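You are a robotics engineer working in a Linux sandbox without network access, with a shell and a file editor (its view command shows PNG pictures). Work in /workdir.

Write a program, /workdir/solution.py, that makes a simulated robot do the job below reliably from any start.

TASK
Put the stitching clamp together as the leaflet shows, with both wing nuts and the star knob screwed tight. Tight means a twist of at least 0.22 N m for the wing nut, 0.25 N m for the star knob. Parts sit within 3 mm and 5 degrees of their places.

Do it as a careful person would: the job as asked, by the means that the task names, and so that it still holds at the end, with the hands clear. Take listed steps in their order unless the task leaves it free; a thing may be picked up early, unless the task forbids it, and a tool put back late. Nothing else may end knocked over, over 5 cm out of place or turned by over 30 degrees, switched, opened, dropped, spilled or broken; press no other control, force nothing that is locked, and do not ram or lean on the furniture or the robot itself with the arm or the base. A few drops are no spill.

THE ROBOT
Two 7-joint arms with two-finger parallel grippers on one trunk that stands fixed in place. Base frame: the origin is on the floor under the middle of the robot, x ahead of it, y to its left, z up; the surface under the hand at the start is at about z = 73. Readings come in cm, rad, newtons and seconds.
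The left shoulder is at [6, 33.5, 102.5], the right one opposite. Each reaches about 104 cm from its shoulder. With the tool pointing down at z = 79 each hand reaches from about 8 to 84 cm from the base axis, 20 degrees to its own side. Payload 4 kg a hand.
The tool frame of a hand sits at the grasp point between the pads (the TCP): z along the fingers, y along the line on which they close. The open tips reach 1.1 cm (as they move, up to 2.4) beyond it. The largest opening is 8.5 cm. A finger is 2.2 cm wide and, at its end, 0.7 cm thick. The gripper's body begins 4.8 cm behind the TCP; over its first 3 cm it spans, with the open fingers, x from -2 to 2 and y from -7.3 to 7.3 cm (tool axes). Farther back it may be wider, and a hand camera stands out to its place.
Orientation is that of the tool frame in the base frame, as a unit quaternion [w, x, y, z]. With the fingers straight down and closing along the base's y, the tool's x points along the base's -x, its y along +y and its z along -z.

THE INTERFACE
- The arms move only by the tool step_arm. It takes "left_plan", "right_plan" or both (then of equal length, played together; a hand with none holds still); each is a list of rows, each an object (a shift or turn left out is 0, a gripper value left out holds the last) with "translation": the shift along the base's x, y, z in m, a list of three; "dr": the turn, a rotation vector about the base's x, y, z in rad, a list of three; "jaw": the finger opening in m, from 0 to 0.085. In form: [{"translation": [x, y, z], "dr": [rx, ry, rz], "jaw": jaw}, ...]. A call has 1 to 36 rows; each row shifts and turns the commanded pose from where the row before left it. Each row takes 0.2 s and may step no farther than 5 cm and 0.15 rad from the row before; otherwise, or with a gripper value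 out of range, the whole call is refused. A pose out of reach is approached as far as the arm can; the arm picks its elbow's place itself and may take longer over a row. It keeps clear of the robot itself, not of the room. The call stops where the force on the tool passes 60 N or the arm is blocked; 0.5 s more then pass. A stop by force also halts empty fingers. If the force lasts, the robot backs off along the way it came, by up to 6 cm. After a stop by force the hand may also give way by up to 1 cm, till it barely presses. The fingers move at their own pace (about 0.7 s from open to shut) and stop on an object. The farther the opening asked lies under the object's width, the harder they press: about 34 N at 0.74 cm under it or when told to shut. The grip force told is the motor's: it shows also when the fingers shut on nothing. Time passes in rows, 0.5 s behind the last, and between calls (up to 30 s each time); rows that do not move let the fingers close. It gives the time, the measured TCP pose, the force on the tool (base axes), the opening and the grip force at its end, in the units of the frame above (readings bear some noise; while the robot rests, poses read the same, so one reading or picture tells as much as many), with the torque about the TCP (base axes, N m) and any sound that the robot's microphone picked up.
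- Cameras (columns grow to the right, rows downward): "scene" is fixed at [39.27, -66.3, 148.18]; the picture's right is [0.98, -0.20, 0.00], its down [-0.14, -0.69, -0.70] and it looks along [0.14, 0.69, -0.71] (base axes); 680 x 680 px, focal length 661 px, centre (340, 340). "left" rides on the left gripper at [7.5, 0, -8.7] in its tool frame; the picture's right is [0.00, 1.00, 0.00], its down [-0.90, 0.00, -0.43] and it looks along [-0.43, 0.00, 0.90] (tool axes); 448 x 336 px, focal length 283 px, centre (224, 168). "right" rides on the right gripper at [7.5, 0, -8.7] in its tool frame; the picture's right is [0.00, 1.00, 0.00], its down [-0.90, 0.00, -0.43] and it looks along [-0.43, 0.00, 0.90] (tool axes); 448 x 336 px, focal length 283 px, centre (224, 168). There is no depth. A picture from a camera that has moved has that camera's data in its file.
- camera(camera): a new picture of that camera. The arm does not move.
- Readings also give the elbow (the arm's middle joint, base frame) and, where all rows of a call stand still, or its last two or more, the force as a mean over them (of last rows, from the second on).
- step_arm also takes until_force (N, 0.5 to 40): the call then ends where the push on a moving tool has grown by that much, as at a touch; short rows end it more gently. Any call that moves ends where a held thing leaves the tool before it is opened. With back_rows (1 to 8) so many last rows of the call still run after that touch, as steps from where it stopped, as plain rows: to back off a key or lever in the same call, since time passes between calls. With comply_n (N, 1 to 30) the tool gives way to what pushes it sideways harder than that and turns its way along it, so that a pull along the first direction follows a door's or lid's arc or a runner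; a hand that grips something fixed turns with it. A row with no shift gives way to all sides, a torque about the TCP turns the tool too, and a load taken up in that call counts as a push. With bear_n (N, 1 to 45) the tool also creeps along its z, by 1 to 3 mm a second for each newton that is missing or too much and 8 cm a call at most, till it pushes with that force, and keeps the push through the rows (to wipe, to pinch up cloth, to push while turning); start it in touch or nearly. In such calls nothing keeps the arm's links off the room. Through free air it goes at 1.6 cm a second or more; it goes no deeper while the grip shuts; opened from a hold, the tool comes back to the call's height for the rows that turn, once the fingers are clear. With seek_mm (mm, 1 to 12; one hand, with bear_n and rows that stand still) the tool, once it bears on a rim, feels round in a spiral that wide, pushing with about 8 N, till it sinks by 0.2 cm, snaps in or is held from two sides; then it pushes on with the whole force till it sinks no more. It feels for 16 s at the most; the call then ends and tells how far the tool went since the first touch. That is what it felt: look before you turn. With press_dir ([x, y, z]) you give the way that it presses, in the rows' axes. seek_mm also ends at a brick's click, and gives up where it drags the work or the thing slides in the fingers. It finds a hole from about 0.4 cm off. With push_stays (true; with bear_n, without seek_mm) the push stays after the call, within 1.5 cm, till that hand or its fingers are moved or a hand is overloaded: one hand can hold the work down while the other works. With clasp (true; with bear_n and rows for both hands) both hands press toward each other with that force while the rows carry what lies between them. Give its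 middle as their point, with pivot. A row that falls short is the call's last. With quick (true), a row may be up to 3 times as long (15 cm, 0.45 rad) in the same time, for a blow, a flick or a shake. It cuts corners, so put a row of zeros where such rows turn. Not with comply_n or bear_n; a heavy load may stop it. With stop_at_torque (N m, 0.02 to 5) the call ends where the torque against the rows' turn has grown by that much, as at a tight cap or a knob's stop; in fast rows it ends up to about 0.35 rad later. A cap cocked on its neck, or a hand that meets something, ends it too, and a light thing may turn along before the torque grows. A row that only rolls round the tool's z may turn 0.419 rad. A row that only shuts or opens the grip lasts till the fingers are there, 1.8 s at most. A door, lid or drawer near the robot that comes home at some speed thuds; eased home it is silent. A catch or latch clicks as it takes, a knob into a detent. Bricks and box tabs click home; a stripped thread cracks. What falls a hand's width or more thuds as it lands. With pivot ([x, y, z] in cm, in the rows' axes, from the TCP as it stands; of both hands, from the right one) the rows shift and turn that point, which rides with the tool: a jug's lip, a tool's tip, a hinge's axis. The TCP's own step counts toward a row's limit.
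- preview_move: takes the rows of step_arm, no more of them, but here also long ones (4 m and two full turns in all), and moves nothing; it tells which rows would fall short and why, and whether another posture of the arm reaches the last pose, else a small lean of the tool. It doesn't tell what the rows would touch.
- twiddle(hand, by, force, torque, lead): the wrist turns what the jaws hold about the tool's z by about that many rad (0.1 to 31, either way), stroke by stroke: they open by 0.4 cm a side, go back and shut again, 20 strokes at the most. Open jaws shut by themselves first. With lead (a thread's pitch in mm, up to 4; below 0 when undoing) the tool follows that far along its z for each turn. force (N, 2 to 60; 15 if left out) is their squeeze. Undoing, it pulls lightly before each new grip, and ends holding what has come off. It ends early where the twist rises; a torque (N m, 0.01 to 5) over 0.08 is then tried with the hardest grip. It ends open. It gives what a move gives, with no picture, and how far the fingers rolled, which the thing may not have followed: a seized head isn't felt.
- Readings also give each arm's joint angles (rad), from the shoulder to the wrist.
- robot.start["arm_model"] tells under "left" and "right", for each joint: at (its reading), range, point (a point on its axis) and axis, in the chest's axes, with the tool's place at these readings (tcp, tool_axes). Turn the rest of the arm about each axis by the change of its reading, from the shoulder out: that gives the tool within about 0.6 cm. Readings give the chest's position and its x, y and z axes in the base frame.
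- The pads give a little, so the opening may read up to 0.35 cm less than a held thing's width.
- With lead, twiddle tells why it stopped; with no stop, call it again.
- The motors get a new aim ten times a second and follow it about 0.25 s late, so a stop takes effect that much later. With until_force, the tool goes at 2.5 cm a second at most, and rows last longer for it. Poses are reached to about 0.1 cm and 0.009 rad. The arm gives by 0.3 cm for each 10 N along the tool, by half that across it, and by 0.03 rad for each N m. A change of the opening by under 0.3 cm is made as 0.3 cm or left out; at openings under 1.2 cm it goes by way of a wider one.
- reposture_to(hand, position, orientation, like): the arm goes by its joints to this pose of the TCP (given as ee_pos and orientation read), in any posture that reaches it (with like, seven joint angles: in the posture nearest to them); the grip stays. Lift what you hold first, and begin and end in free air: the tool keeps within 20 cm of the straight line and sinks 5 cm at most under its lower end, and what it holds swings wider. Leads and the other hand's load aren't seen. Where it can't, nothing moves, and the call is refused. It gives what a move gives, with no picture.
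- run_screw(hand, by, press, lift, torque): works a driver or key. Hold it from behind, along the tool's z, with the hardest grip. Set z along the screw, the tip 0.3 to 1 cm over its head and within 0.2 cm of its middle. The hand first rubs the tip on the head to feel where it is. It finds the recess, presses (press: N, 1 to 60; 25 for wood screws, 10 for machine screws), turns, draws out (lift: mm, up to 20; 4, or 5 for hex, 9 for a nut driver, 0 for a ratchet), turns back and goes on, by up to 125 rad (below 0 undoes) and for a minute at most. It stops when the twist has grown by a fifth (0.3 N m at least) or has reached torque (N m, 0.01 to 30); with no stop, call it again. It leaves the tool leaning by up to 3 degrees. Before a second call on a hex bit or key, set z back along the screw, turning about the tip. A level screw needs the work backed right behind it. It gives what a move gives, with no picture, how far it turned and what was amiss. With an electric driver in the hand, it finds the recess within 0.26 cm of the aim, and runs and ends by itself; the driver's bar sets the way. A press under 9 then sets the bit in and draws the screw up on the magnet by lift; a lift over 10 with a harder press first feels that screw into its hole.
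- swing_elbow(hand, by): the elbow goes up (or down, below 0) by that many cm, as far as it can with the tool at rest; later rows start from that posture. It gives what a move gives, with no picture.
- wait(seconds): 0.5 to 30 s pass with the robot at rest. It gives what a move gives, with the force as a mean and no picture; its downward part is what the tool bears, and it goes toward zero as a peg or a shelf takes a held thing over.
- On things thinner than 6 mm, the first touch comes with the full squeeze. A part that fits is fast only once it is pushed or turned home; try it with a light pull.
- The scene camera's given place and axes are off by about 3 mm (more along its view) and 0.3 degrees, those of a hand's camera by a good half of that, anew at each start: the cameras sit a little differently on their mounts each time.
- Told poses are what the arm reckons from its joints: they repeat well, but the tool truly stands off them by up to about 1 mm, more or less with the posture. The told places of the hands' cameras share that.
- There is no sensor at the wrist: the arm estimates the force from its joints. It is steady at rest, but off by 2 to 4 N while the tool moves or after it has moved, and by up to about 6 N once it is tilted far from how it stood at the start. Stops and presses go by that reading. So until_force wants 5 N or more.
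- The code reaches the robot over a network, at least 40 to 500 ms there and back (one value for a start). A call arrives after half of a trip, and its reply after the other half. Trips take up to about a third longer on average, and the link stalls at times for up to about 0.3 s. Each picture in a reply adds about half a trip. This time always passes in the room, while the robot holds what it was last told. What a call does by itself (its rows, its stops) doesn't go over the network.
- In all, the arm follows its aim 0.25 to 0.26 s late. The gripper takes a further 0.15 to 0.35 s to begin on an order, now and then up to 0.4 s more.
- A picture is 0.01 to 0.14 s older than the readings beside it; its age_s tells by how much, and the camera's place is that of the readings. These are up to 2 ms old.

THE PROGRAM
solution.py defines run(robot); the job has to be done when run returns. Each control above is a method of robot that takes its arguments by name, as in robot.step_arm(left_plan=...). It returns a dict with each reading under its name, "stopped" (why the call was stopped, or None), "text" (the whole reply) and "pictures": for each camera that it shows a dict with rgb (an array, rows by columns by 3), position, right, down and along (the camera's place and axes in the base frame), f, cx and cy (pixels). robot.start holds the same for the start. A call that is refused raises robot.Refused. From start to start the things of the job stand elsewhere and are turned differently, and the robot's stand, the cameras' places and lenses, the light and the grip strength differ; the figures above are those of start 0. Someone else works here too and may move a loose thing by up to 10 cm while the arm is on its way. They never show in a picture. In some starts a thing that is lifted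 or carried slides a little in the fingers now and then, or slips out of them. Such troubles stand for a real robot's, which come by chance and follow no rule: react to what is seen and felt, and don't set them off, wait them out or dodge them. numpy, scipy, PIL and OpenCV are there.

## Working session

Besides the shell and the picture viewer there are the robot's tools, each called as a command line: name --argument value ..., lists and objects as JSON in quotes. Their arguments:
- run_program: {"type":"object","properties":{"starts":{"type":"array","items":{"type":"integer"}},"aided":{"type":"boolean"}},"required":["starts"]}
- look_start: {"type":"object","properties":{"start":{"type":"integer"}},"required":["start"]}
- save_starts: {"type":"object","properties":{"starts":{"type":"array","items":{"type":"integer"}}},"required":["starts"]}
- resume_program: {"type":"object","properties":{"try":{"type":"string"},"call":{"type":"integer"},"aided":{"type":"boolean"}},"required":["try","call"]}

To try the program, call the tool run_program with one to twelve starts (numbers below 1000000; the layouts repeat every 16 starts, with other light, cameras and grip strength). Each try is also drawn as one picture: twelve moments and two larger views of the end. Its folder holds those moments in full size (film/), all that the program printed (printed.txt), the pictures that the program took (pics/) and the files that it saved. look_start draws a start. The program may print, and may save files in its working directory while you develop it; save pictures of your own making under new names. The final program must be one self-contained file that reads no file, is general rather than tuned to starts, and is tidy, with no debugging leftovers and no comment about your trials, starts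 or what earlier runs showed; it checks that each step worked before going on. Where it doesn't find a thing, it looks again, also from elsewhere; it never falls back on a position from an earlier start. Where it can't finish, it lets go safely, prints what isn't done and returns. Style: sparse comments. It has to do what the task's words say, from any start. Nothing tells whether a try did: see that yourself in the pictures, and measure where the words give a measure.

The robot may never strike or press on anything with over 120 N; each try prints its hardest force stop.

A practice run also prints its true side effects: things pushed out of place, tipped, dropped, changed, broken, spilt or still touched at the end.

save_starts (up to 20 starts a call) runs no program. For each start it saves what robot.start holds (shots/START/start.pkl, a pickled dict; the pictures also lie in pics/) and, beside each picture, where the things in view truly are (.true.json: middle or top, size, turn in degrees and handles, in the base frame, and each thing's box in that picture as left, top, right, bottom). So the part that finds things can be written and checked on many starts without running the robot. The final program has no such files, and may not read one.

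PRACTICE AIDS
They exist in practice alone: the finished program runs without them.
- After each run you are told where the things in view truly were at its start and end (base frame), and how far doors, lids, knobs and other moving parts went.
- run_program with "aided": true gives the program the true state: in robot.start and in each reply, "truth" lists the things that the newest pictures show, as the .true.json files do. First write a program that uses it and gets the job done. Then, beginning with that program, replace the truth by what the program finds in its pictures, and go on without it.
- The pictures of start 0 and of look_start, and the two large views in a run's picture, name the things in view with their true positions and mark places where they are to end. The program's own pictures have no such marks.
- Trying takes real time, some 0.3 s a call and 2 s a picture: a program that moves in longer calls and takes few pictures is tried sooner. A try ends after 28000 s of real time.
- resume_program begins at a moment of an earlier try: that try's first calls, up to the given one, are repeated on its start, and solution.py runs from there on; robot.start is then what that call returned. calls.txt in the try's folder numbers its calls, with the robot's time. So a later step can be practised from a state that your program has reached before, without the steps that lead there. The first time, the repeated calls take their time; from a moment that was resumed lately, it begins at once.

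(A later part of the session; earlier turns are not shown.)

run_program --starts '[0,1,2,3,4,6,7,8,9,11,14,15]'

```text
start 0: the program ran to its end; ended at 1576 s after 886 calls; force stops 0; side effects: none; picture: runs/020_start0/film.png
truly, at the start (base frame, cm): bolted clamp jaw middle [60.4, 2.7, 78.6], turned -89.0 degrees; spacer block middle [68.8, 33.4, 76.0], turned 36.0 degrees; leather shim middle [55.3, 29.3, 75.5], turned -89.0 degrees; jaw pad middle [46.3, 29.1, 75.5], turned -89.0 degrees; clamp spring middle [70.8, -26.7, 76.2], turned -157.0 degrees; drilled clamp jaw middle [49.4, 2.7, 77.0], turned -89.0 degrees; clamp washer middle [47.4, -19.4, 75.4], turned -89.0 degrees; clamp washer middle [47.5, -24.9, 75.4], turned -89.0 degrees; clamp washer middle [47.6, -30.4, 75.4], turned -89.0 degrees; wing nut middle [66.3, 3.6, 75.5], turned -67.0 degrees; wing nut middle [53.0, -26.1, 75.5], turned 17.0 degrees; star knob middle [62.7, -28.5, 75.7], turned -55.0 degrees; stitching clamp work board middle [56.4, 1.8, 74.9], turned -89.0 degrees
truly, at the end (base frame, cm): bolted clamp jaw middle [60.5, 2.7, 78.6], turned -89.0 degrees; spacer block middle [60.4, 10.1, 77.8], turned -89.0 degrees; leather shim middle [60.4, 10.1, 79.5], turned -89.0 degrees; jaw pad middle [60.8, -12.3, 77.7], turned 1.0 degrees; drilled clamp jaw middle [60.6, 0.9, 79.8], turned -89.0 degrees; clamp washer middle [60.5, 6.9, 81.6], turned 165.0 degrees; clamp washer middle [47.6, -25.4, 75.3], turned -104.0 degrees; clamp washer middle [60.3, 13.4, 81.6], turned -27.0 degrees; wing nut middle [47.1, 23.2, 75.5], turned -60.0 degrees; wing nut middle [53.0, -26.1, 75.5], turned 17.0 degrees; star knob middle [62.7, -28.5, 75.7], turned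 -55.0 degrees
jaw pad: the jaw pad slipped out of the fingers
spring: the spring slipped out of the fingers
spring: the spring doesn't sit on its place
spring: the spring doesn't sit on its place
washer: the fingers didn't close on the washer
washer: the washer slipped out of the fingers
washer: no camera can be brought near
washer: no camera can be brought near
washer: the washer isn't found
washer: the washer isn't found
washer: the washer isn't found
washer: no camera can be brought near
Not done: washer, wing nut, wing nut, star knob

start 1: the program ran to its end; ended at 1016 s after 518 calls; force stops 0; side effects: none; picture: runs/020_start1/film.png
truly, at the start (base frame, cm): bolted clamp jaw middle [51.9, 4.8, 78.6], turned -91.0 degrees; spacer block middle [56.7, 31.5, 76.0], turned -89.0 degrees; leather shim middle [47.7, 31.7, 75.5], turned -91.0 degrees; jaw pad middle [38.7, 31.8, 75.5], turned -91.0 degrees; clamp spring middle [35.5, -2.3, 76.2], turned -135.0 degrees; drilled clamp jaw middle [40.9, 5.2, 77.0], turned -91.0 degrees; clamp washer middle [38.1, -16.7, 75.4], turned -91.0 degrees; clamp washer middle [38.0, -22.2, 75.4], turned -91.0 degrees; clamp washer middle [37.9, -27.7, 75.4], turned -91.0 degrees; wing nut middle [43.2, -25.0, 75.5], turned -136.0 degrees; wing nut middle [47.2, 1.9, 75.5], turned 88.0 degrees; star knob middle [53.6, -33.4, 74.4], turned 167.0 degrees; stitching clamp work board middle [47.9, 4.1, 74.9], turned -91.0 degrees; stitching clamp leaflet middle [76.7, -3.2, 86.3], turned -90.0 degrees
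truly, at the end (base frame, cm): bolted clamp jaw middle [51.9, 4.8, 78.6], turned -91.0 degrees; spacer block middle [51.9, 12.3, 77.8], turned 89.0 degrees; leather shim middle [51.9, 12.3, 79.5], turned 89.0 degrees; jaw pad middle [51.7, -10.2, 77.7], turned 0.0 degrees; drilled clamp jaw middle [51.9, 3.2, 79.8], turned -90.0 degrees; clamp washer middle [46.9, 10.1, 74.6], turned 60.0 degrees; wing nut middle [47.2, 1.8, 75.5], turned 88.0 degrees; star knob middle [53.6, -33.4, 74.4], turned 167.0 degrees
spring: the spring slipped out of the fingers
spring: the spring doesn't sit on its place
washer: the washer slipped out of the fingers
washer: the washer slipped out of the fingers
washer: the fingers didn't close on the washer
washer: the fingers didn't close on the washer
washer: the fingers didn't close on the washer
washer: the fingers didn't close on the washer
Not done: washer, washer, washer, wing nut, wing nut, star knob

start 2: the program ran to its end; ended at 1072 s after 537 calls; force stops 0; side effects: none; picture: runs/020_start2/film.png
truly, at the start (base frame, cm): bolted clamp jaw middle [46.5, 0.4, 78.6], turned -90.0 degrees; spacer block middle [55.1, 31.3, 76.0], turned 157.0 degrees; leather shim middle [42.0, 27.1, 75.5], turned -90.0 degrees; jaw pad middle [33.0, 27.1, 75.5], turned -90.0 degrees; clamp spring middle [47.7, -22.8, 76.2], turned -34.0 degrees; drilled clamp jaw middle [35.5, 0.6, 77.0], turned -90.0 degrees; clamp washer middle [33.0, -21.4, 75.4], turned -90.0 degrees; clamp washer middle [33.0, -26.9, 75.4], turned -90.0 degrees; clamp washer middle [33.0, -32.4, 75.4], turned -90.0 degrees; wing nut middle [40.9, -28.2, 75.5], turned -97.0 degrees; wing nut middle [29.9, -36.8, 74.0], turned 169.0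 degrees; star knob middle [55.6, -24.8, 75.7], turned 30.0 degrees; stitching clamp work board middle [42.5, -0.4, 74.9], turned -90.0 degrees; stitching clamp leaflet middle [72.5, -2.9, 86.3], turned -93.0 degrees
truly, at the end (base frame, cm): bolted clamp jaw middle [47.0, 0.2, 78.6], turned -92.0 degrees; spacer block middle [47.4, 7.7, 77.8], turned 88.0 degrees; leather shim middle [47.4, 7.7, 79.5], turned 88.0 degrees; drilled clamp jaw middle [46.9, -1.5, 79.8], turned -93.0 degrees; clamp washer middle [47.4, 11.0, 81.6], turned -60.0 degrees; clamp washer middle [46.8, -4.5, 81.6], turned 23.0 degrees; clamp washer middle [47.2, 4.4, 81.6], turned -48.0 degrees; wing nut middle [47.5, 11.0, 82.7], turned 22.0 degrees; wing nut middle [47.2, 4.5, 82.7], turned -2.0 degrees; star knob middle [46.8, -4.5, 82.9], turned 7.0 degrees
spring: the spring doesn't sit on its place

start 3: the program ran to its end; ended at 1169 s after 521 calls; force stops 0; side effects: none; picture: runs/020_start3/film.png
truly, at the start (base frame, cm): bolted clamp jaw middle [53.6, 4.7, 78.6], turned 91.0 degrees; spacer block middle [67.6, 40.2, 75.6], turned -105.0 degrees; leather shim middle [50.5, 34.1, 75.5], turned -90.0 degrees; jaw pad middle [41.5, 34.1, 75.5], turned -90.0 degrees; clamp spring middle [54.9, -25.4, 76.2], turned -90.0 degrees; drilled clamp jaw middle [44.1, 7.6, 77.0], turned -90.0 degrees; clamp washer middle [41.7, -14.4, 75.4], turned -90.0 degrees; clamp washer middle [41.7, -19.9, 75.4], turned -90.0 degrees; clamp washer middle [41.7, -25.4, 75.4], turned -90.0 degrees; wing nut middle [66.0, -19.0, 75.5], turned 10.0 degrees; wing nut middle [64.4, 2.6, 75.5], turned -169.0 degrees; star knob middle [48.9, -25.3, 75.7], turned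 -37.0 degrees; stitching clamp work board middle [51.1, 6.6, 74.9], turned -90.0 degrees
truly, at the end (base frame, cm): bolted clamp jaw middle [54.0, 4.5, 78.6], turned 90.0 degrees; spacer block middle [54.0, -3.0, 77.8], turned 90.0 degrees; drilled clamp jaw middle [54.0, 6.2, 79.8], turned 90.0 degrees; clamp washer middle [54.0, 0.2, 81.6], turned 56.0 degrees; clamp washer middle [53.9, -6.3, 81.6], turned -1.0 degrees; wing nut middle [53.9, -6.3, 82.7], turned 40.0 degrees; wing nut middle [54.0, 0.2, 82.7], turned 134.0 degrees; star knob middle [54.1, 9.2, 82.9], turned 2.0 degrees

start 4: the program ran to its end; ended at 1017 s after 559 calls; force stops 0; side effects: none; picture: runs/020_start4/film.png
truly, at the start (base frame, cm): bolted clamp jaw middle [51.4, 6.3, 78.6], turned -91.0 degrees; spacer block middle [59.9, 34.2, 76.0], turned -76.0 degrees; leather shim middle [47.3, 33.1, 75.5], turned -91.0 degrees; jaw pad middle [38.3, 33.3, 75.5], turned -91.0 degrees; clamp spring middle [33.4, -22.8, 76.2], turned -3.0 degrees; drilled clamp jaw middle [40.4, 6.8, 77.0], turned -91.0 degrees; clamp washer middle [37.5, -15.2, 75.4], turned -91.0 degrees; clamp washer middle [37.4, -20.7, 75.4], turned -91.0 degrees; wing nut middle [43.1, -25.5, 75.5], turned -18.0 degrees; wing nut middle [32.3, -8.3, 75.5], turned -146.0 degrees; star knob middle [59.3, -5.7, 75.7], turned 109.0 degrees; stitching clamp leaflet middle [77.9, -1.8, 86.3], turned -91.0 degrees; stitching clamp work board middle [47.3, 5.6, 74.9], turned -91.0 degrees
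truly, at the end (base frame, cm): bolted clamp jaw middle [51.3, 6.4, 78.6], turned -92.0 degrees; spacer block middle [51.6, 13.8, 77.8], turned -92.0 degrees; leather shim middle [51.6, 13.8, 79.5], turned -92.0 degrees; jaw pad middle [50.7, -8.7, 77.7], turned 178.0 degrees; drilled clamp jaw middle [51.2, 4.6, 79.8], turned -92.0 degrees; clamp washer middle [51.7, 17.1, 81.6], turned 177.0 degrees; clamp washer middle [51.1, 1.7, 81.6], turned 52.0 degrees; clamp washer middle [51.5, 10.6, 81.6], turned -1.0 degrees; wing nut middle [51.4, 10.6, 82.7], turned -1.0 degrees; wing nut middle [51.7, 17.1, 82.7], turned 111.0 degrees; star knob middle [51.1, 1.6, 82.9], turned 21.0 degrees
jaw pad: the jaw pad slipped out of the fingers

start 6: the program ran to its end; ended at 1424 s after 676 calls; force stops 0; side effects: none; picture: runs/020_start6/film.png
truly, at the start (base frame, cm): bolted clamp jaw middle [46.5, 10.3, 78.6], turned -90.0 degrees; spacer block middle [59.6, 39.5, 75.3], turned 88.0 degrees; leather shim middle [42.0, 37.1, 75.5], turned -90.0 degrees; jaw pad middle [33.0, 37.1, 75.5], turned -90.0 degrees; clamp spring middle [37.7, -22.5, 76.2], turned -48.0 degrees; drilled clamp jaw middle [35.5, 10.6, 77.0], turned -90.0 degrees; clamp washer middle [33.0, -11.4, 75.4], turned -90.0 degrees; clamp washer middle [33.0, -16.9, 75.4], turned -90.0 degrees; clamp washer middle [33.0, -22.4, 75.4], turned -90.0 degrees; wing nut middle [24.6, 4.1, 73.6], turned -64.0 degrees; wing nut middle [39.3, -26.3, 74.0], turned -4.0 degrees; star knob middle [48.7, -21.2, 75.7], turned -134.0 degrees; stitching clamp work board middle [42.5, 9.6, 74.9], turned -90.0 degrees; stitching clamp leaflet middle [71.9, 1.0, 86.3], turned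 -94.0 degrees
truly, at the end (base frame, cm): bolted clamp jaw middle [46.8, 9.5, 78.6], turned -92.0 degrees; spacer block middle [47.0, 17.0, 77.8], turned -92.0 degrees; leather shim middle [47.0, 17.0, 79.5], turned -92.0 degrees; jaw pad middle [46.3, -5.5, 77.7], turned -2.0 degrees; drilled clamp jaw middle [46.7, 7.7, 79.8], turned -92.0 degrees; clamp washer middle [46.6, 4.7, 81.6], turned -1.0 degrees; clamp washer middle [46.9, 13.7, 81.6], turned -123.0 degrees; clamp washer middle [47.1, 20.2, 81.6], turned -128.0 degrees; wing nut middle [46.9, 13.7, 82.7], turned -69.0 degrees; wing nut middle [47.1, 20.2, 82.7], turned -65.0 degrees; star knob middle [46.6, 4.7, 82.9], turned -105.0 degrees
spacer: the spacer has been moved

start 7: the program ran to its end; ended at 1374 s after 643 calls; force stops 0; side effects: none; picture: runs/020_start7/film.png
truly, at the start (base frame, cm): bolted clamp jaw middle [50.7, 4.6, 78.6], turned -89.0 degrees; spacer block middle [58.9, 38.2, 76.0], turned -109.0 degrees; leather shim middle [45.8, 31.3, 75.5], turned -89.0 degrees; jaw pad middle [36.8, 31.1, 75.5], turned -89.0 degrees; clamp spring middle [51.1, -28.6, 76.2], turned 14.0 degrees; drilled clamp jaw middle [39.7, 4.7, 77.0], turned -89.0 degrees; clamp washer middle [37.6, -17.4, 75.4], turned -89.0 degrees; clamp washer middle [37.7, -22.9, 75.4], turned -89.0 degrees; clamp washer middle [37.8, -28.4, 75.4], turned -89.0 degrees; wing nut middle [53.0, -20.2, 75.5], turned 42.0 degrees; wing nut middle [58.4, -4.9, 75.5], turned -28.0 degrees; star knob middle [57.9, -13.7, 75.7], turned 26.0 degrees; stitching clamp work board middle [46.7, 3.8, 74.9], turned -89.0 degrees; stitching clamp leaflet middle [75.9, 6.2, 86.3], turned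 -88.0 degrees
truly, at the end (base frame, cm): bolted clamp jaw middle [50.8, 4.3, 78.6], turned -90.0 degrees; spacer block middle [50.9, 11.8, 77.8], turned -90.0 degrees; leather shim middle [50.9, 11.8, 79.5], turned -90.0 degrees; drilled clamp jaw middle [50.7, 2.6, 79.8], turned -90.0 degrees; clamp washer middle [50.9, 15.1, 81.6], turned 58.0 degrees; clamp washer middle [50.7, -0.4, 81.6], turned 158.0 degrees; clamp washer middle [50.8, 8.5, 81.6], turned 58.0 degrees; wing nut middle [50.9, 15.1, 82.7], turned 39.0 degrees; wing nut middle [50.8, 8.6, 82.7], turned -73.0 degrees; star knob middle [50.8, -0.4, 82.9], turned -98.0 degrees
spacer: the spacer slipped out of the fingers
washer: the washer slipped out of the fingers
star knob: the star knob slipped out of the fingers

start 8: the program ran to its end; ended at 1110 s after 504 calls; force stops 0; side effects: none; picture: runs/020_start8/film.png
truly, at the start (base frame, cm): bolted clamp jaw middle [45.3, -0.4, 78.6], turned 92.0 degrees; spacer block middle [47.8, 32.0, 76.0], turned -42.0 degrees; leather shim middle [35.9, 26.0, 75.5], turned -90.0 degrees; jaw pad middle [26.9, 26.1, 75.5], turned -90.0 degrees; clamp spring middle [22.4, -23.2, 76.2], turned 5.0 degrees; drilled clamp jaw middle [29.2, -0.4, 77.0], turned -90.0 degrees; clamp washer middle [26.5, -22.4, 75.4], turned -90.0 degrees; clamp washer middle [26.4, -27.9, 75.4], turned -90.0 degrees; clamp washer middle [26.4, -33.4, 75.4], turned -90.0 degrees; wing nut middle [49.4, -20.8, 75.5], turned -37.0 degrees; wing nut middle [35.9, -17.7, 75.5], turned -8.0 degrees; star knob middle [47.1, -27.0, 75.7], turned -29.0 degrees; stitching clamp leaflet middle [66.0, -9.0, 86.3], turned -99.0 degrees; stitching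 clamp work board middle [36.2, -1.5, 74.9], turned -90.0 degrees
truly, at the end (base frame, cm): bolted clamp jaw middle [44.8, -0.4, 78.6], turned 90.0 degrees; spacer block middle [44.9, -7.9, 77.8], turned -90.0 degrees; leather shim middle [44.9, -7.9, 79.5], turned 90.0 degrees; jaw pad middle [44.7, 14.7, 77.7], turned -180.0 degrees; drilled clamp jaw middle [44.8, 1.4, 79.8], turned 90.0 degrees; clamp washer middle [44.9, -11.1, 81.6], turned 89.0 degrees; clamp washer middle [44.9, -4.6, 81.6], turned -153.0 degrees; wing nut middle [44.9, -11.1, 82.7], turned 174.0 degrees; wing nut middle [44.9, -4.6, 82.7], turned -36.0 degrees; star knob middle [44.8, 4.4, 82.9], turned -46.0 degrees

start 9: the program ran to its end; ended at 1860 s after 1047 calls; force stops 0; side effects: none; picture: runs/020_start9/film.png
truly, at the start (base frame, cm): bolted clamp jaw middle [44.3, -8.6, 78.6], turned 85.0 degrees; spacer block middle [49.8, 23.4, 76.0], turned 14.0 degrees; leather shim middle [37.0, 17.1, 75.5], turned -90.0 degrees; jaw pad middle [28.0, 17.1, 75.5], turned -90.0 degrees; clamp spring middle [50.4, -42.6, 76.2], turned -159.0 degrees; drilled clamp jaw middle [30.5, -9.4, 77.0], turned -90.0 degrees; clamp washer middle [28.0, -31.4, 75.4], turned -90.0 degrees; clamp washer middle [28.0, -36.9, 75.4], turned -90.0 degrees; clamp washer middle [28.0, -42.4, 75.4], turned -90.0 degrees; wing nut middle [32.5, -34.8, 75.5], turned -175.0 degrees; wing nut middle [44.9, -29.5, 75.5], turned 176.0 degrees; star knob middle [34.2, -40.4, 75.7], turned -28.0 degrees; stitching clamp work board middle [37.5, -10.4, 74.9], turned -90.0 degrees; stitching clamp leaflet middle [64.5, -21.5, 86.3], turned -91.0 degrees
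truly, at the end (base frame, cm): bolted clamp jaw middle [44.3, -8.7, 78.6], turned 85.0 degrees; spacer block middle [43.8, -16.1, 77.8], turned -95.0 degrees; leather shim middle [43.8, -16.1, 79.5], turned 85.0 degrees; jaw pad middle [45.7, 6.3, 77.7], turned -5.0 degrees; drilled clamp jaw middle [44.6, -6.9, 79.8], turned 85.0 degrees; clamp washer middle [44.0, -12.9, 81.6], turned 122.0 degrees; clamp washer middle [43.5, -19.4, 81.6], turned 148.0 degrees; clamp washer middle [27.8, -41.6, 75.6], turned -151.0 degrees; wing nut middle [32.5, -34.8, 75.5], turned -175.0 degrees; wing nut middle [44.9, -29.5, 75.5], turned 176.0 degrees; star knob middle [34.2, -40.4, 75.7], turned -28.0 degrees
shim: the shim slipped out of the fingers
spring: the spring slipped out of the fingers
washer: the fingers didn't close on the washer
washer: the washer slipped out of the fingers
washer: the washer has been moved
washer: the washer isn't found
washer: the washer isn't found
washer: the washer isn't found
washer: the washer isn't found
washer: the washer isn't found
washer: the washer isn't found
Not done: washer, wing nut, wing nut, star knob

start 11: the program ran to its end; ended at 1676 s after 916 calls; force stops 0; side effects: none; picture: runs/020_start11/film.png
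truly, at the start (base frame, cm): bolted clamp jaw middle [46.5, -9.0, 78.6], turned -89.0 degrees; spacer block middle [53.7, 24.9, 76.0], turned 35.0 degrees; leather shim middle [41.6, 17.6, 75.5], turned -89.0 degrees; jaw pad middle [32.6, 17.5, 75.5], turned -89.0 degrees; clamp spring middle [46.6, -30.4, 76.2], turned 104.0 degrees; drilled clamp jaw middle [35.5, -9.0, 77.0], turned -89.0 degrees; clamp washer middle [33.4, -31.0, 75.4], turned -89.0 degrees; clamp washer middle [33.5, -36.5, 75.4], turned -89.0 degrees; clamp washer middle [33.6, -42.0, 75.4], turned -89.0 degrees; wing nut middle [26.1, -35.0, 74.0], turned -93.0 degrees; wing nut middle [56.1, -11.7, 75.5], turned 30.0 degrees; star knob middle [56.0, -17.7, 75.7], turned -94.0 degrees; stitching clamp work board middle [42.6, -9.9, 74.9], turned -89.0 degrees; stitching clamp leaflet middle [71.3, -14.4, 86.3], turned -94.0 degrees
truly, at the end (base frame, cm): bolted clamp jaw middle [46.5, -8.9, 78.6], turned -90.0 degrees; spacer block middle [46.5, -1.5, 77.8], turned -90.0 degrees; leather shim middle [46.5, -1.4, 79.5], turned 90.0 degrees; jaw pad middle [46.4, -23.9, 77.7], turned 0.0 degrees; drilled clamp jaw middle [46.5, -10.6, 79.8], turned -90.0 degrees; clamp washer middle [46.5, -4.6, 81.6], turned 31.0 degrees; clamp washer middle [46.5, -13.6, 81.6], turned 156.0 degrees; clamp washer middle [46.5, 1.9, 81.6], turned 31.0 degrees; wing nut middle [46.5, 1.9, 82.7], turned -149.0 degrees; wing nut middle [46.5, -4.6, 82.7], turned 142.0 degrees; star knob middle [46.5, -13.6, 82.9], turned -167.0 degrees
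jaw pad: the jaw pad slipped out of the fingers
jaw pad: the jaw pad slipped out of the fingers
spacer: the spacer slipped out of the fingers
spring: the spring doesn't sit on its place
washer: the washer slipped out of the fingers
washer: the fingers didn't close on the washer
wing nut: the wing nut slipped out of the fingers
wing nut: no camera can be brought near

start 14: the program ran to its end; ended at 1387 s after 674 calls; force stops 0; side effects: none; picture: runs/020_start14/film.png
truly, at the start (base frame, cm): bolted clamp jaw middle [51.0, 2.7, 78.6], turned -89.0 degrees; spacer block middle [60.2, 33.1, 76.0], turned -135.0 degrees; leather shim middle [46.2, 29.4, 75.5], turned -89.0 degrees; jaw pad middle [37.2, 29.3, 75.5], turned -89.0 degrees; clamp spring middle [51.5, -29.2, 76.2], turned -30.0 degrees; drilled clamp jaw middle [40.0, 2.8, 77.0], turned -89.0 degrees; clamp washer middle [37.8, -19.2, 75.4], turned -89.0 degrees; clamp washer middle [37.8, -24.7, 75.4], turned -89.0 degrees; clamp washer middle [37.9, -30.2, 75.4], turned -89.0 degrees; wing nut middle [58.7, -2.3, 75.5], turned 110.0 degrees; wing nut middle [49.4, -19.9, 75.5], turned -116.0 degrees; star knob middle [61.9, -32.5, 75.7], turned -168.0 degrees; stitching clamp work board middle [47.0, 1.9, 74.9], turned -89.0 degrees; stitching clamp leaflet middle [77.0, -2.8, 86.3], turned -85.0 degrees
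truly, at the end (base frame, cm): bolted clamp jaw middle [51.0, 2.9, 78.6], turned -91.0 degrees; spacer block middle [51.1, 10.4, 77.8], turned 89.0 degrees; leather shim middle [51.0, 10.5, 79.5], turned -91.0 degrees; jaw pad middle [50.8, -12.0, 77.7], turned 0.0 degrees; drilled clamp jaw middle [50.9, 1.2, 79.8], turned -91.0 degrees; clamp washer middle [51.1, 13.7, 81.6], turned 30.0 degrees; clamp washer middle [51.0, 7.2, 81.6], turned 29.0 degrees; clamp washer middle [50.9, -1.8, 81.6], turned 129.0 degrees; wing nut middle [51.0, 7.2, 82.7], turned 135.0 degrees; wing nut middle [51.1, 13.7, 82.7], turned -166.0 degrees; star knob middle [50.9, -1.8, 82.9], turned -113.0 degrees
spring: the spring doesn't sit on its place
washer: the washer slipped out of the fingers
star knob: the star knob slipped out of the fingers

start 15: the program ran to its end; ended at 519 s after 199 calls; force stops 0; side effects: none; picture: runs/020_start15/film.png
truly, at the start (base frame, cm): bolted clamp jaw middle [64.7, 0.2, 78.6], turned 90.0 degrees; spacer block middle [54.6, 8.2, 76.0], turned 90.0 degrees; leather shim middle [50.5, 26.7, 75.5], turned -88.0 degrees; jaw pad middle [41.5, 26.4, 75.5], turned -88.0 degrees; clamp spring middle [60.4, -26.4, 76.2], turned -20.0 degrees; drilled clamp jaw middle [44.7, 0.0, 77.0], turned -88.0 degrees; clamp washer middle [42.8, -22.0, 75.4], turned -88.0 degrees; clamp washer middle [43.0, -27.5, 75.4], turned -88.0 degrees; clamp washer middle [43.1, -33.0, 75.4], turned -88.0 degrees; wing nut middle [56.9, -10.1, 75.5], turned 164.0 degrees; wing nut middle [48.4, -32.8, 75.5], turned 145.0 degrees; star knob middle [60.6, -32.8, 75.7], turned -47.0 degrees; stitching clamp work board middle [51.8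, -0.8, 74.9], turned -88.0 degrees
truly, at the end (base frame, cm): bolted clamp jaw middle [64.7, 0.2, 78.6], turned 90.0 degrees; spacer block middle [54.6, 8.2, 76.0], turned 90.0 degrees; leather shim middle [50.5, 26.7, 75.5], turned -88.0 degrees; jaw pad middle [64.5, 18.8, 76.3], turned 0.0 degrees; clamp spring middle [60.4, -26.4, 76.2], turned -20.0 degrees; drilled clamp jaw middle [44.7, 0.0, 77.0], turned -88.0 degrees; clamp washer middle [42.8, -22.0, 75.4], turned -88.0 degrees; clamp washer middle [43.0, -27.5, 75.4], turned -88.0 degrees; clamp washer middle [43.1, -33.0, 75.4], turned -88.0 degrees; wing nut middle [56.9, -10.1, 75.5], turned 164.0 degrees; wing nut middle [48.4, -32.8, 75.5], turned 145.0 degrees; star knob middle [60.6, -32.8, 75.7], turned -47.0 degrees
jaw pad: the jaw pad slipped out of the fingers
jaw pad: the jaw pad isn't found
jaw pad: the jaw pad isn't found
jaw pad: the jaw pad isn't found
jaw pad: the jaw pad isn't where it was
jaw pad: the jaw pad isn't found
Not done: jaw pad, spacer, shim, spring, drilled jaw, washer, washer, washer, wing nut, wing nut, star knob
```

```bash
cd /workdir; grep -h "^END" runs/020*/log.txt; dev/brief.sh 020_start2 020_start3 020_start8 020_start15 | cut -c1-420
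```

```text
END 7 real 2193
END 5 real 1461
END 11 real 6098
END 11 real 5827
END 0 real 827
END 11 real 5542
END 11 real 5416
END 11 real 5157
END 11 real 5720
END 11 real 5944
END 11 real 5319
END 7 real 2615
== 020_start2
 jaw pad 0: EX [ 48. -22.9 74.5] [(spring, [47.76 -22.78 74.50 y-0.4 t0.0], 0.67, 6.6)] i0.86 way(1.0,l,p0.0,0) ll0.91 b0.87 d0.28 L0.08 b0.84 S[-0.00 -0.01 0.09 y0.5 t0.3] 0.81
103.6 spacer 0: i0.74 way(1.4,l,p0.0,0) ll0.85 b0.82 d0.63 L-0.01 b0.85 S[0.01 0.02 -0.03 y-0.3 t0.5] 0.73
147.5 shim 0: i0.89 way(1.2,l,p0.0,0) ll0.95 b0.8 d0.61 L0.71 b0.88 S[0.00 0.04 0.02 y-0.0 t0.8] 0.9
193.2 spring 0: i0.68 id0.68t0.0 way(1.4,r,p0.0,0) ll0.62 b0.74 d0.57 L0.02 b0.84 S[0.02 -0.00 -0.45 y0.0 t0.4] 0.63
     TROUBLE the spring doesn't sit on its place
241.3 spring 1: b0.79 S[-0.04 -0.02 -0.11 y0.1 t0.0] 0.63
289.2 drilled jaw 0: i0.75 way(1.1,l,p0.0,0) ll0.9 b0.77 d0.52 L0.04 b0.82 S[0.08 0.04 0.13 y-0.3 t0.1] 0.9
335.2 washer 0: i0.86 way(1.3,r,p0.0,0) ll0.88 b0.69 d0.53 L0.26 b0.74 S[0.01 -0.13 -0.04 y0.0 t0.3] 0.87
382.3 washer 0: i0.84 way(1.5,r,p0.0,0) ll0.87 b0.75 d0.6 L0.41 b0.81 S[-0.01 0.01 0.05 y0.0 t0.2] 0.82
418.9 washer 0: i0.84 way(1.5,r,p0.0,0) ll0.85 b0.75 d0.54 L0.33 b0.82 S[0.02 -0.04 0.00 y0.0 t0.2] 0.79
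457.9 wing nut 0: i0.77 way(2.5,r,p0.0,0) ll0.69 b0.71 d0.22 L0.69 b0.79 S[0.05 0.02 0.72 y42.7 t0.2] 0.77 !stopped in row 4 (left hand): the torque grew by the amount  1.05 0.56 0.41 0.39 b0.8 S[-0.01 -0.00 -0.03 y114.3 t0.3] 0.72
658.1 wing nut 0: i0.73 way(8.9,r,p-0.5,1.57) ll0.66 i0.77 way(2.4,r,p0.0,0) ll0.64 b0.69 d0.2 L0.7 b0.75 S[0.00 0.01 0.68 y42.0 t0.3] 0.75 !stopped in row 4 (left hand): the torque grew by the amount  0.62 0.67 0.92 0.85 b0.75 S[-0.02 0.03 -0.10 y90.6 t0.1] 0.73
880.9 star knob 0: i0.75 way(1.6,r,p0.0,0) ll0.76 b0.78 d0.26 L0.71 b0.77 S[-0.01 0.00 0.64 y10.6 t0.1] 0.77 !stopped in row 8 (right hand): the torque grew by the amount 0.34 0.43 0.44 0.63 b0.78 S[-0.03 0.01 -0.09 y39.1 t0.2] 0.79
     END 11 real 5542
== 020_start3
 jaw pad 0: EX [ 55.1 -25.7 74.5] [(spring, [54.98 -25.32 74.50 y2.8 t0.0], 0.69, 6.9)] i0.85 way(1.0,l,p0.0,0) ll0.81 b0.92 d0.26 L0.08 b0.84 S[-0.05 0.00 0.02 y0.2 t0.5] 0.8
122.1 spacer 0: i0.8t15.6 way(4.2,l,p0.5,0) ll0.9 i0.66 id0.82t0.5 way(1.6,l,p0.0,0) ll0.78 b0.87 d0.53 L-0.11 b0.88 S[0.04 -0.01 -0.01 y0.0 t0.2] 0.8
211.1 shim 0: i0.86 way(1.4,l,p0.0,0) ll0.86 b0.82 d0.14 c0.24 L0.45 b0.87 S[-0.01 -0.04 0.03 y-0.4 t0.6] 0.86
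268.2 spring 0: i0.68 id0.69t0.8 way(1.6,r,p0.0,0) ll0.63 b0.74 d0.54 L0.21 b0.84 S[-0.14 -0.03 -0.06 y-0.1 t0.2] 0.62
325.8 drilled jaw 0: i0.81 way(1.5,l,p0.0,0) ll0.94 b0.73 d0.57 L0.06 b0.66 S[-0.04 0.02 0.01 y0.3 t1.0] 0.78
378.8 washer 0: i0.87 way(1.7,r,p0.0,0) ll0.84 b0.76 d0.55 L0.28 b0.76 S[0.02 0.00 0.14 y-0.0 t0.2] 0.84
429.5 washer 0: i0.88 way(1.4,r,p0.0,0) ll0.85 b0.75 d0.17 c0.19 L0.33 b0.78 S[0.00 -0.02 0.10 y-0.0 t0.3] 0.83
479.8 washer 0: i0.88 way(1.8,r,p0.0,0) ll0.86 b0.66 d0.11 c0.16 L0.35 b0.77 S[-0.04 -0.02 0.11 y-0.0 t0.4] 0.8
527.9 wing nut 0: i0.82 way(3.0,r,p0.0,0) ll0.83 b0.74 d0.25 L0.71 b0.75 S[0.07 -0.02 0.66 y10.7 t0.2] 0.79 !stopped in row 4 (right hand): the torque grew by the amount 0.22 0.42 0.42 0.42 0.54 b0.83 S[0.06 -0.04 -0.01 y129.4 t0.2] 0.75
738.0 wing nut 0: i0.78 way(2.5,l,p0.0,0) ll0.78 b0.77 d0.02 c0.22 L0.67 b0.71 S[0.04 -0.03 0.61 y131.4 t0.2] 0.72 !stopped in row 8 (right hand): the torque grew by the amount 0.22 0.4 0.54 0.49 0.52 b0.66 S[0.02 0.00 -0.10 y43.5 t0.1] 0.72
952.9 star knob 0: i0.76 way(1.6,r,p0.0,0) ll0.73 b0.77 d0.22 L0.71 b0.79 S[-0.00 0.01 0.64 y9.2 t0.4] 0.83 !stopped in row 8 (left hand): the torque grew by the amount  0.18 0.68 0.73 0.42 b0.8 S[0.01 -0.04 -0.10 y32.1 t0.4] 0.83
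     END 11 real 5416
== 020_start8
 jaw pad 0: i0.91 way(1.5,r,p0.0,0) ll0.91 b0.89 d0.31 L0.06 b0.87 S[0.03 -0.02 0.04 y-0.2 t0.6] 0.85
99.3 spacer 0: i0.8 way(1.4,l,p0.0,0) ll0.74 b0.82 d0.55 L-0.08 b0.85 S[-0.03 0.03 -0.04 y-0.1 t0.3] 0.71
156.7 shim 0: i0.9 way(1.2,l,p0.0,0) ll0.89 b0.71 d0.58 L0.81 b0.78 d0.58 L0.78 b0.86 S[-0.01 0.02 0.01 y0.1 t0.9] 0.89
223.9 spring 0: i0.65 id0.67t0.4 way(1.9,l,p0.0,0) ll0.62 b0.85 d0.55 L-0.02 b0.77 S[-0.01 0.05 0.13 y-0.0 t0.6] 0.68
272.9 drilled jaw 0: i0.83 way(1.4,r,p0.0,0) ll0.91 b0.8 d0.57 L0.07 b0.73 S[0.06 0.04 0.05 y0.1 t0.7] 0.79
328.7 washer 0: i0.93 way(1.9,r,p-0.25,0) ll0.79 b0.78 d0.55 L0.34 b0.79 S[0.06 0.00 0.04 y0.0 t0.2] 0.87
373.0 washer 0: i0.93 way(1.9,r,p-0.25,0) ll0.86 b0.79 d0.51 L0.3 b0.73 S[-0.04 0.02 -0.02 y-0.0 t0.3] 0.89
416.9 washer 0: i0.91 way(2.0,l,p0.0,0) ll0.9 b0.73 d0.6 L0.39 b0.69 S[0.00 0.01 0.01 y-0.0 t0.3] 0.83
470.8 wing nut 0: i0.86 way(3.0,r,p0.0,0) ll0.7 b0.83 d0.27 L0.69 b0.74 S[0.01 0.00 0.60 y11.1 t0.1] 0.8 !stopped in row 7 (right hand): the torque grew by the amount 0.38 0.52 0.6 0.86 b0.82 S[0.00 -0.04 -0.08 y83.8 t0.4] 0.74
683.0 wing nut 0: i0.78 way(2.3,r,p0.0,0) ll0.85 b0.73 d0.3 L0.66 b0.78 S[-0.02 -0.04 0.61 y161.3 t0.1] 0.78 !stopped in row 7 (right hand): the torque grew by the amount 0.22 0.35 0.31 0.32 0.44 0.38 0.6 b0.65 S[-0.02 0.01 -0.02 y53.2 t0.1] 0.77
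906.1 star knob 0: i0.8 way(1.9,r,p0.0,0) ll0.72 b0.75 d0.23 L0.7 b0.66 S[-0.11 -0.02 0.48 y10.2 t0.6] 0.8 !stopped in row 7 (left hand): the torque grew by the amount  0.42 0.56 0.42 0.46 b0.76 S[-0.09 -0.06 -0.15 y44.1 t0.6] 0.8
     END 11 real 5319
== 020_start15
 jaw pad 0: EX [66.3 16.9 74.5] [(spring, [63.08 17.09 75.18 y-179.8 t90.0], 0.37, 0.6)] EX [ 60.8 -26.6 74.5] [(spring, [60.43 -26.34 74.50 y-1.3 t0.0], 0.62, 5.8)] i0.62 id0.69t2.1 way(1.4,l,p0.0,0) ll0.81 b0.87 !stopped in row 2 (left hand): the held thing left the tool; 
     TROUBLE the jaw pad slipped out of the fingers
149.2 jaw pad 1: b0.88 S[-0.00 0.06 -0.30 y-0.0 t0.4] 0.53
     TROUBLE the jaw pad isn't found
215.6 jaw pad 2: b0.87 S[-0.02 0.06 -0.21 y-0.0 t0.5] 0.54
     TROUBLE the jaw pad isn't found
296.4 jaw pad 3: b0.86 S[-0.01 0.04 -0.21 y-0.2 t0.5] 0.56
     TROUBLE the jaw pad isn't found
358.3 jaw pad 4: b0.86 S[0.01 0.07 -0.41 y-0.0 t0.4] 0.59 i0.24t68.0 id0.42t91.1
     TROUBLE the jaw pad isn't where it was
440.1 jaw pad 5: b0.88 S[-0.00 0.06 -0.33 y0.0 t0.4] 0.53
     TROUBLE the jaw pad isn't found
     END 0 real 827
```

```bash
cd /workdir; grep -h -i "sound\|crack\|thud" runs/020*/log.txt | cut -c1-260 | sed 's/.*Tz[-0-9.]*//' | sort | uniq -c | sort -rn | head -20; grep -n "twist" -B3 runs/020_start2/log.txt | cut -c1-200 | head -60
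```

```text
      6    {'heard': 'thud'}
481-      625.3 l n10 [46.69 10.89 84.53] e[-0.09 -0.09 -0.08] roll 0.77/1.58 q6 1.15/0.80 ez129 w1.61 27.2 F[-0.6 -4.4 -0.5] Tz0.18   
482-      627.1 l n8 [46.9  11.02 84.51] e[ 0.12  0.04 -0.1 ] roll 0.15/0.39 q6 0.81/0.80 ez137 w1.65 26.9 F[-1.6 -3.9  0.3] Tz0.47 {'stop_at_torque': 0.45} stopped in row 4 (left hand): the torque gr
483-      628.3 l n2 [46.86 10.99 84.5 ] e[-0.04 -0.03 -0.01] roll 0.07/0.28 q6 0.81/0.80 ez137 w1.91 26.6 F[ 1.9 -3.9  0.3] Tz1.02   
484:  twist 1.05 1.05 1.91
485-      629.4 l n2 [46.75 10.98 84.47] e[-0.15 -0.04 -0.04] roll -0.04/0.14 q6 0.81/0.81 ez137 w2.2 27.0 F[-0.1 -2.3  0.9] Tz0.53   
486:  twist 0.56 0.8 2.2
487-      630.5 l n2 [46.75 11.02 84.47] e[-0.15  0.   -0.04] roll -0.15/0.01 q6 0.81/0.81 ez137 w2.31 26.4 F[-1.7 -1.9  0.4] Tz0.38   
488:  twist 0.41 0.67 2.31
489-      631.6 l n2 [46.77 11.08 84.44] e[-0.13  0.06 -0.07] roll -0.26/-0.12 q6 0.81/0.81 ez137 w2.44 26.9 F[-2.6 -1.  -0.6] Tz0.36   
490:  twist 0.39 0.6 2.44
--
598-      847.7 l n10 [47.12  4.42 84.54] e[-0.02 -0.04 -0.07] roll 0.84/1.57 q6 1.20/0.88 ez127 w1.56 26.4 F[-0.5 -2.3  1.3] Tz0.2   
599-      849.7 l n8 [47.18  4.46 84.54] e[ 0.04 -0.   -0.07] roll 0.26/0.52 q6 0.90/0.88 ez135 w1.56 26.3 F[-1.6 -1.7 -0.7] Tz-0.11 {'stop_at_torque': 0.45} stopped in row 4 (left hand): the torque g
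600-      850.8 l n2 [47.28  4.45 84.53] e[ 0.1  -0.01 -0.01] roll 0.18/0.42 q6 0.89/0.88 ez135 w1.61 26.6 F[ 1.5 -3.1  0.8] Tz0.6   
601:  twist 0.62 0.62 1.61
602-      851.9 l n2 [47.28  4.46 84.53] e[ 0.1   0.   -0.01] roll 0.07/0.29 q6 0.89/0.88 ez135 w1.65 26.7 F[ 1.8 -0.8  0.4] Tz0.65   
603:  twist 0.67 0.64 1.65
604-      853.0 l n2 [47.29  4.46 84.53] e[ 0.11  0.   -0.01] roll -0.03/0.16 q6 0.88/0.88 ez135 w1.65 26.7 F[ 1.9 -1.9  0.2] Tz0.9   
605:  twist 0.92 0.74 1.65
606-      854.1 l n2 [47.3   4.47 84.53] e[ 0.12  0.01 -0.01] roll -0.13/0.03 q6 0.88/0.88 ez136 w1.65 26.5 F[ 2.7 -2.1 -0.8] Tz0.83   
607:  twist 0.85 0.76 1.65
--
695-      1043.2 r n10 [47.01 -4.57 85.23] e[ 0.06  0.   -0.02] roll 0.85/1.57 q6 1.22/0.90 ez127 w4.0 27.2 F[-0.9  1.3 -0.1] Tz0.09   
696-      1046.4 r n8 [47.   -4.54 85.2 ] e[ 0.05  0.03 -0.05] roll -0.56/-1.11 q6 1.05/0.90 ez132 w4.0 26.5 F[ 1.3 -1.4 -0.9] Tz-0.21 {'stop_at_torque': 0.45} stopped in row 8 (right hand): the torqu
697-      1047.5 r n2 [46.98 -4.52 85.2 ] e[-0.02  0.02  0.  ] roll -0.66/-1.22 q6 1.06/0.90 ez132 w4.0 26.7 F[-1.6 -0.1 -1.5] Tz0.43   
698:  twist 0.34 0.34 4.0
699-      1048.6 r n2 [46.96 -4.52 85.2 ] e[-0.04  0.02  0.  ] roll -0.78/-1.35 q6 1.07/0.90 ez132 w4.0 26.1 F[-2.9 -1.4 -0.1] Tz0.52   
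700:  twist 0.43 0.38 4.0
701-      1049.7 r n2 [46.91 -4.54 85.18] e[-0.09  0.   -0.02] roll -0.89/-1.48 q6 1.08/0.89 ez131 w4.0 26.6 F[-3.7 -1.5 -1. ] Tz0.53   
702:  twist 0.44 0.4 4.0
703-      1050.8 r n2 [46.92 -4.54 85.17] e[-0.08  0.   -0.03] roll -0.94/-1.54 q6 1.09/0.90 ez131 w4.0 26.3 F[-4.  -2.1 -1.1] Tz0.72   
704:  twist 0.63 0.46 4.0
```

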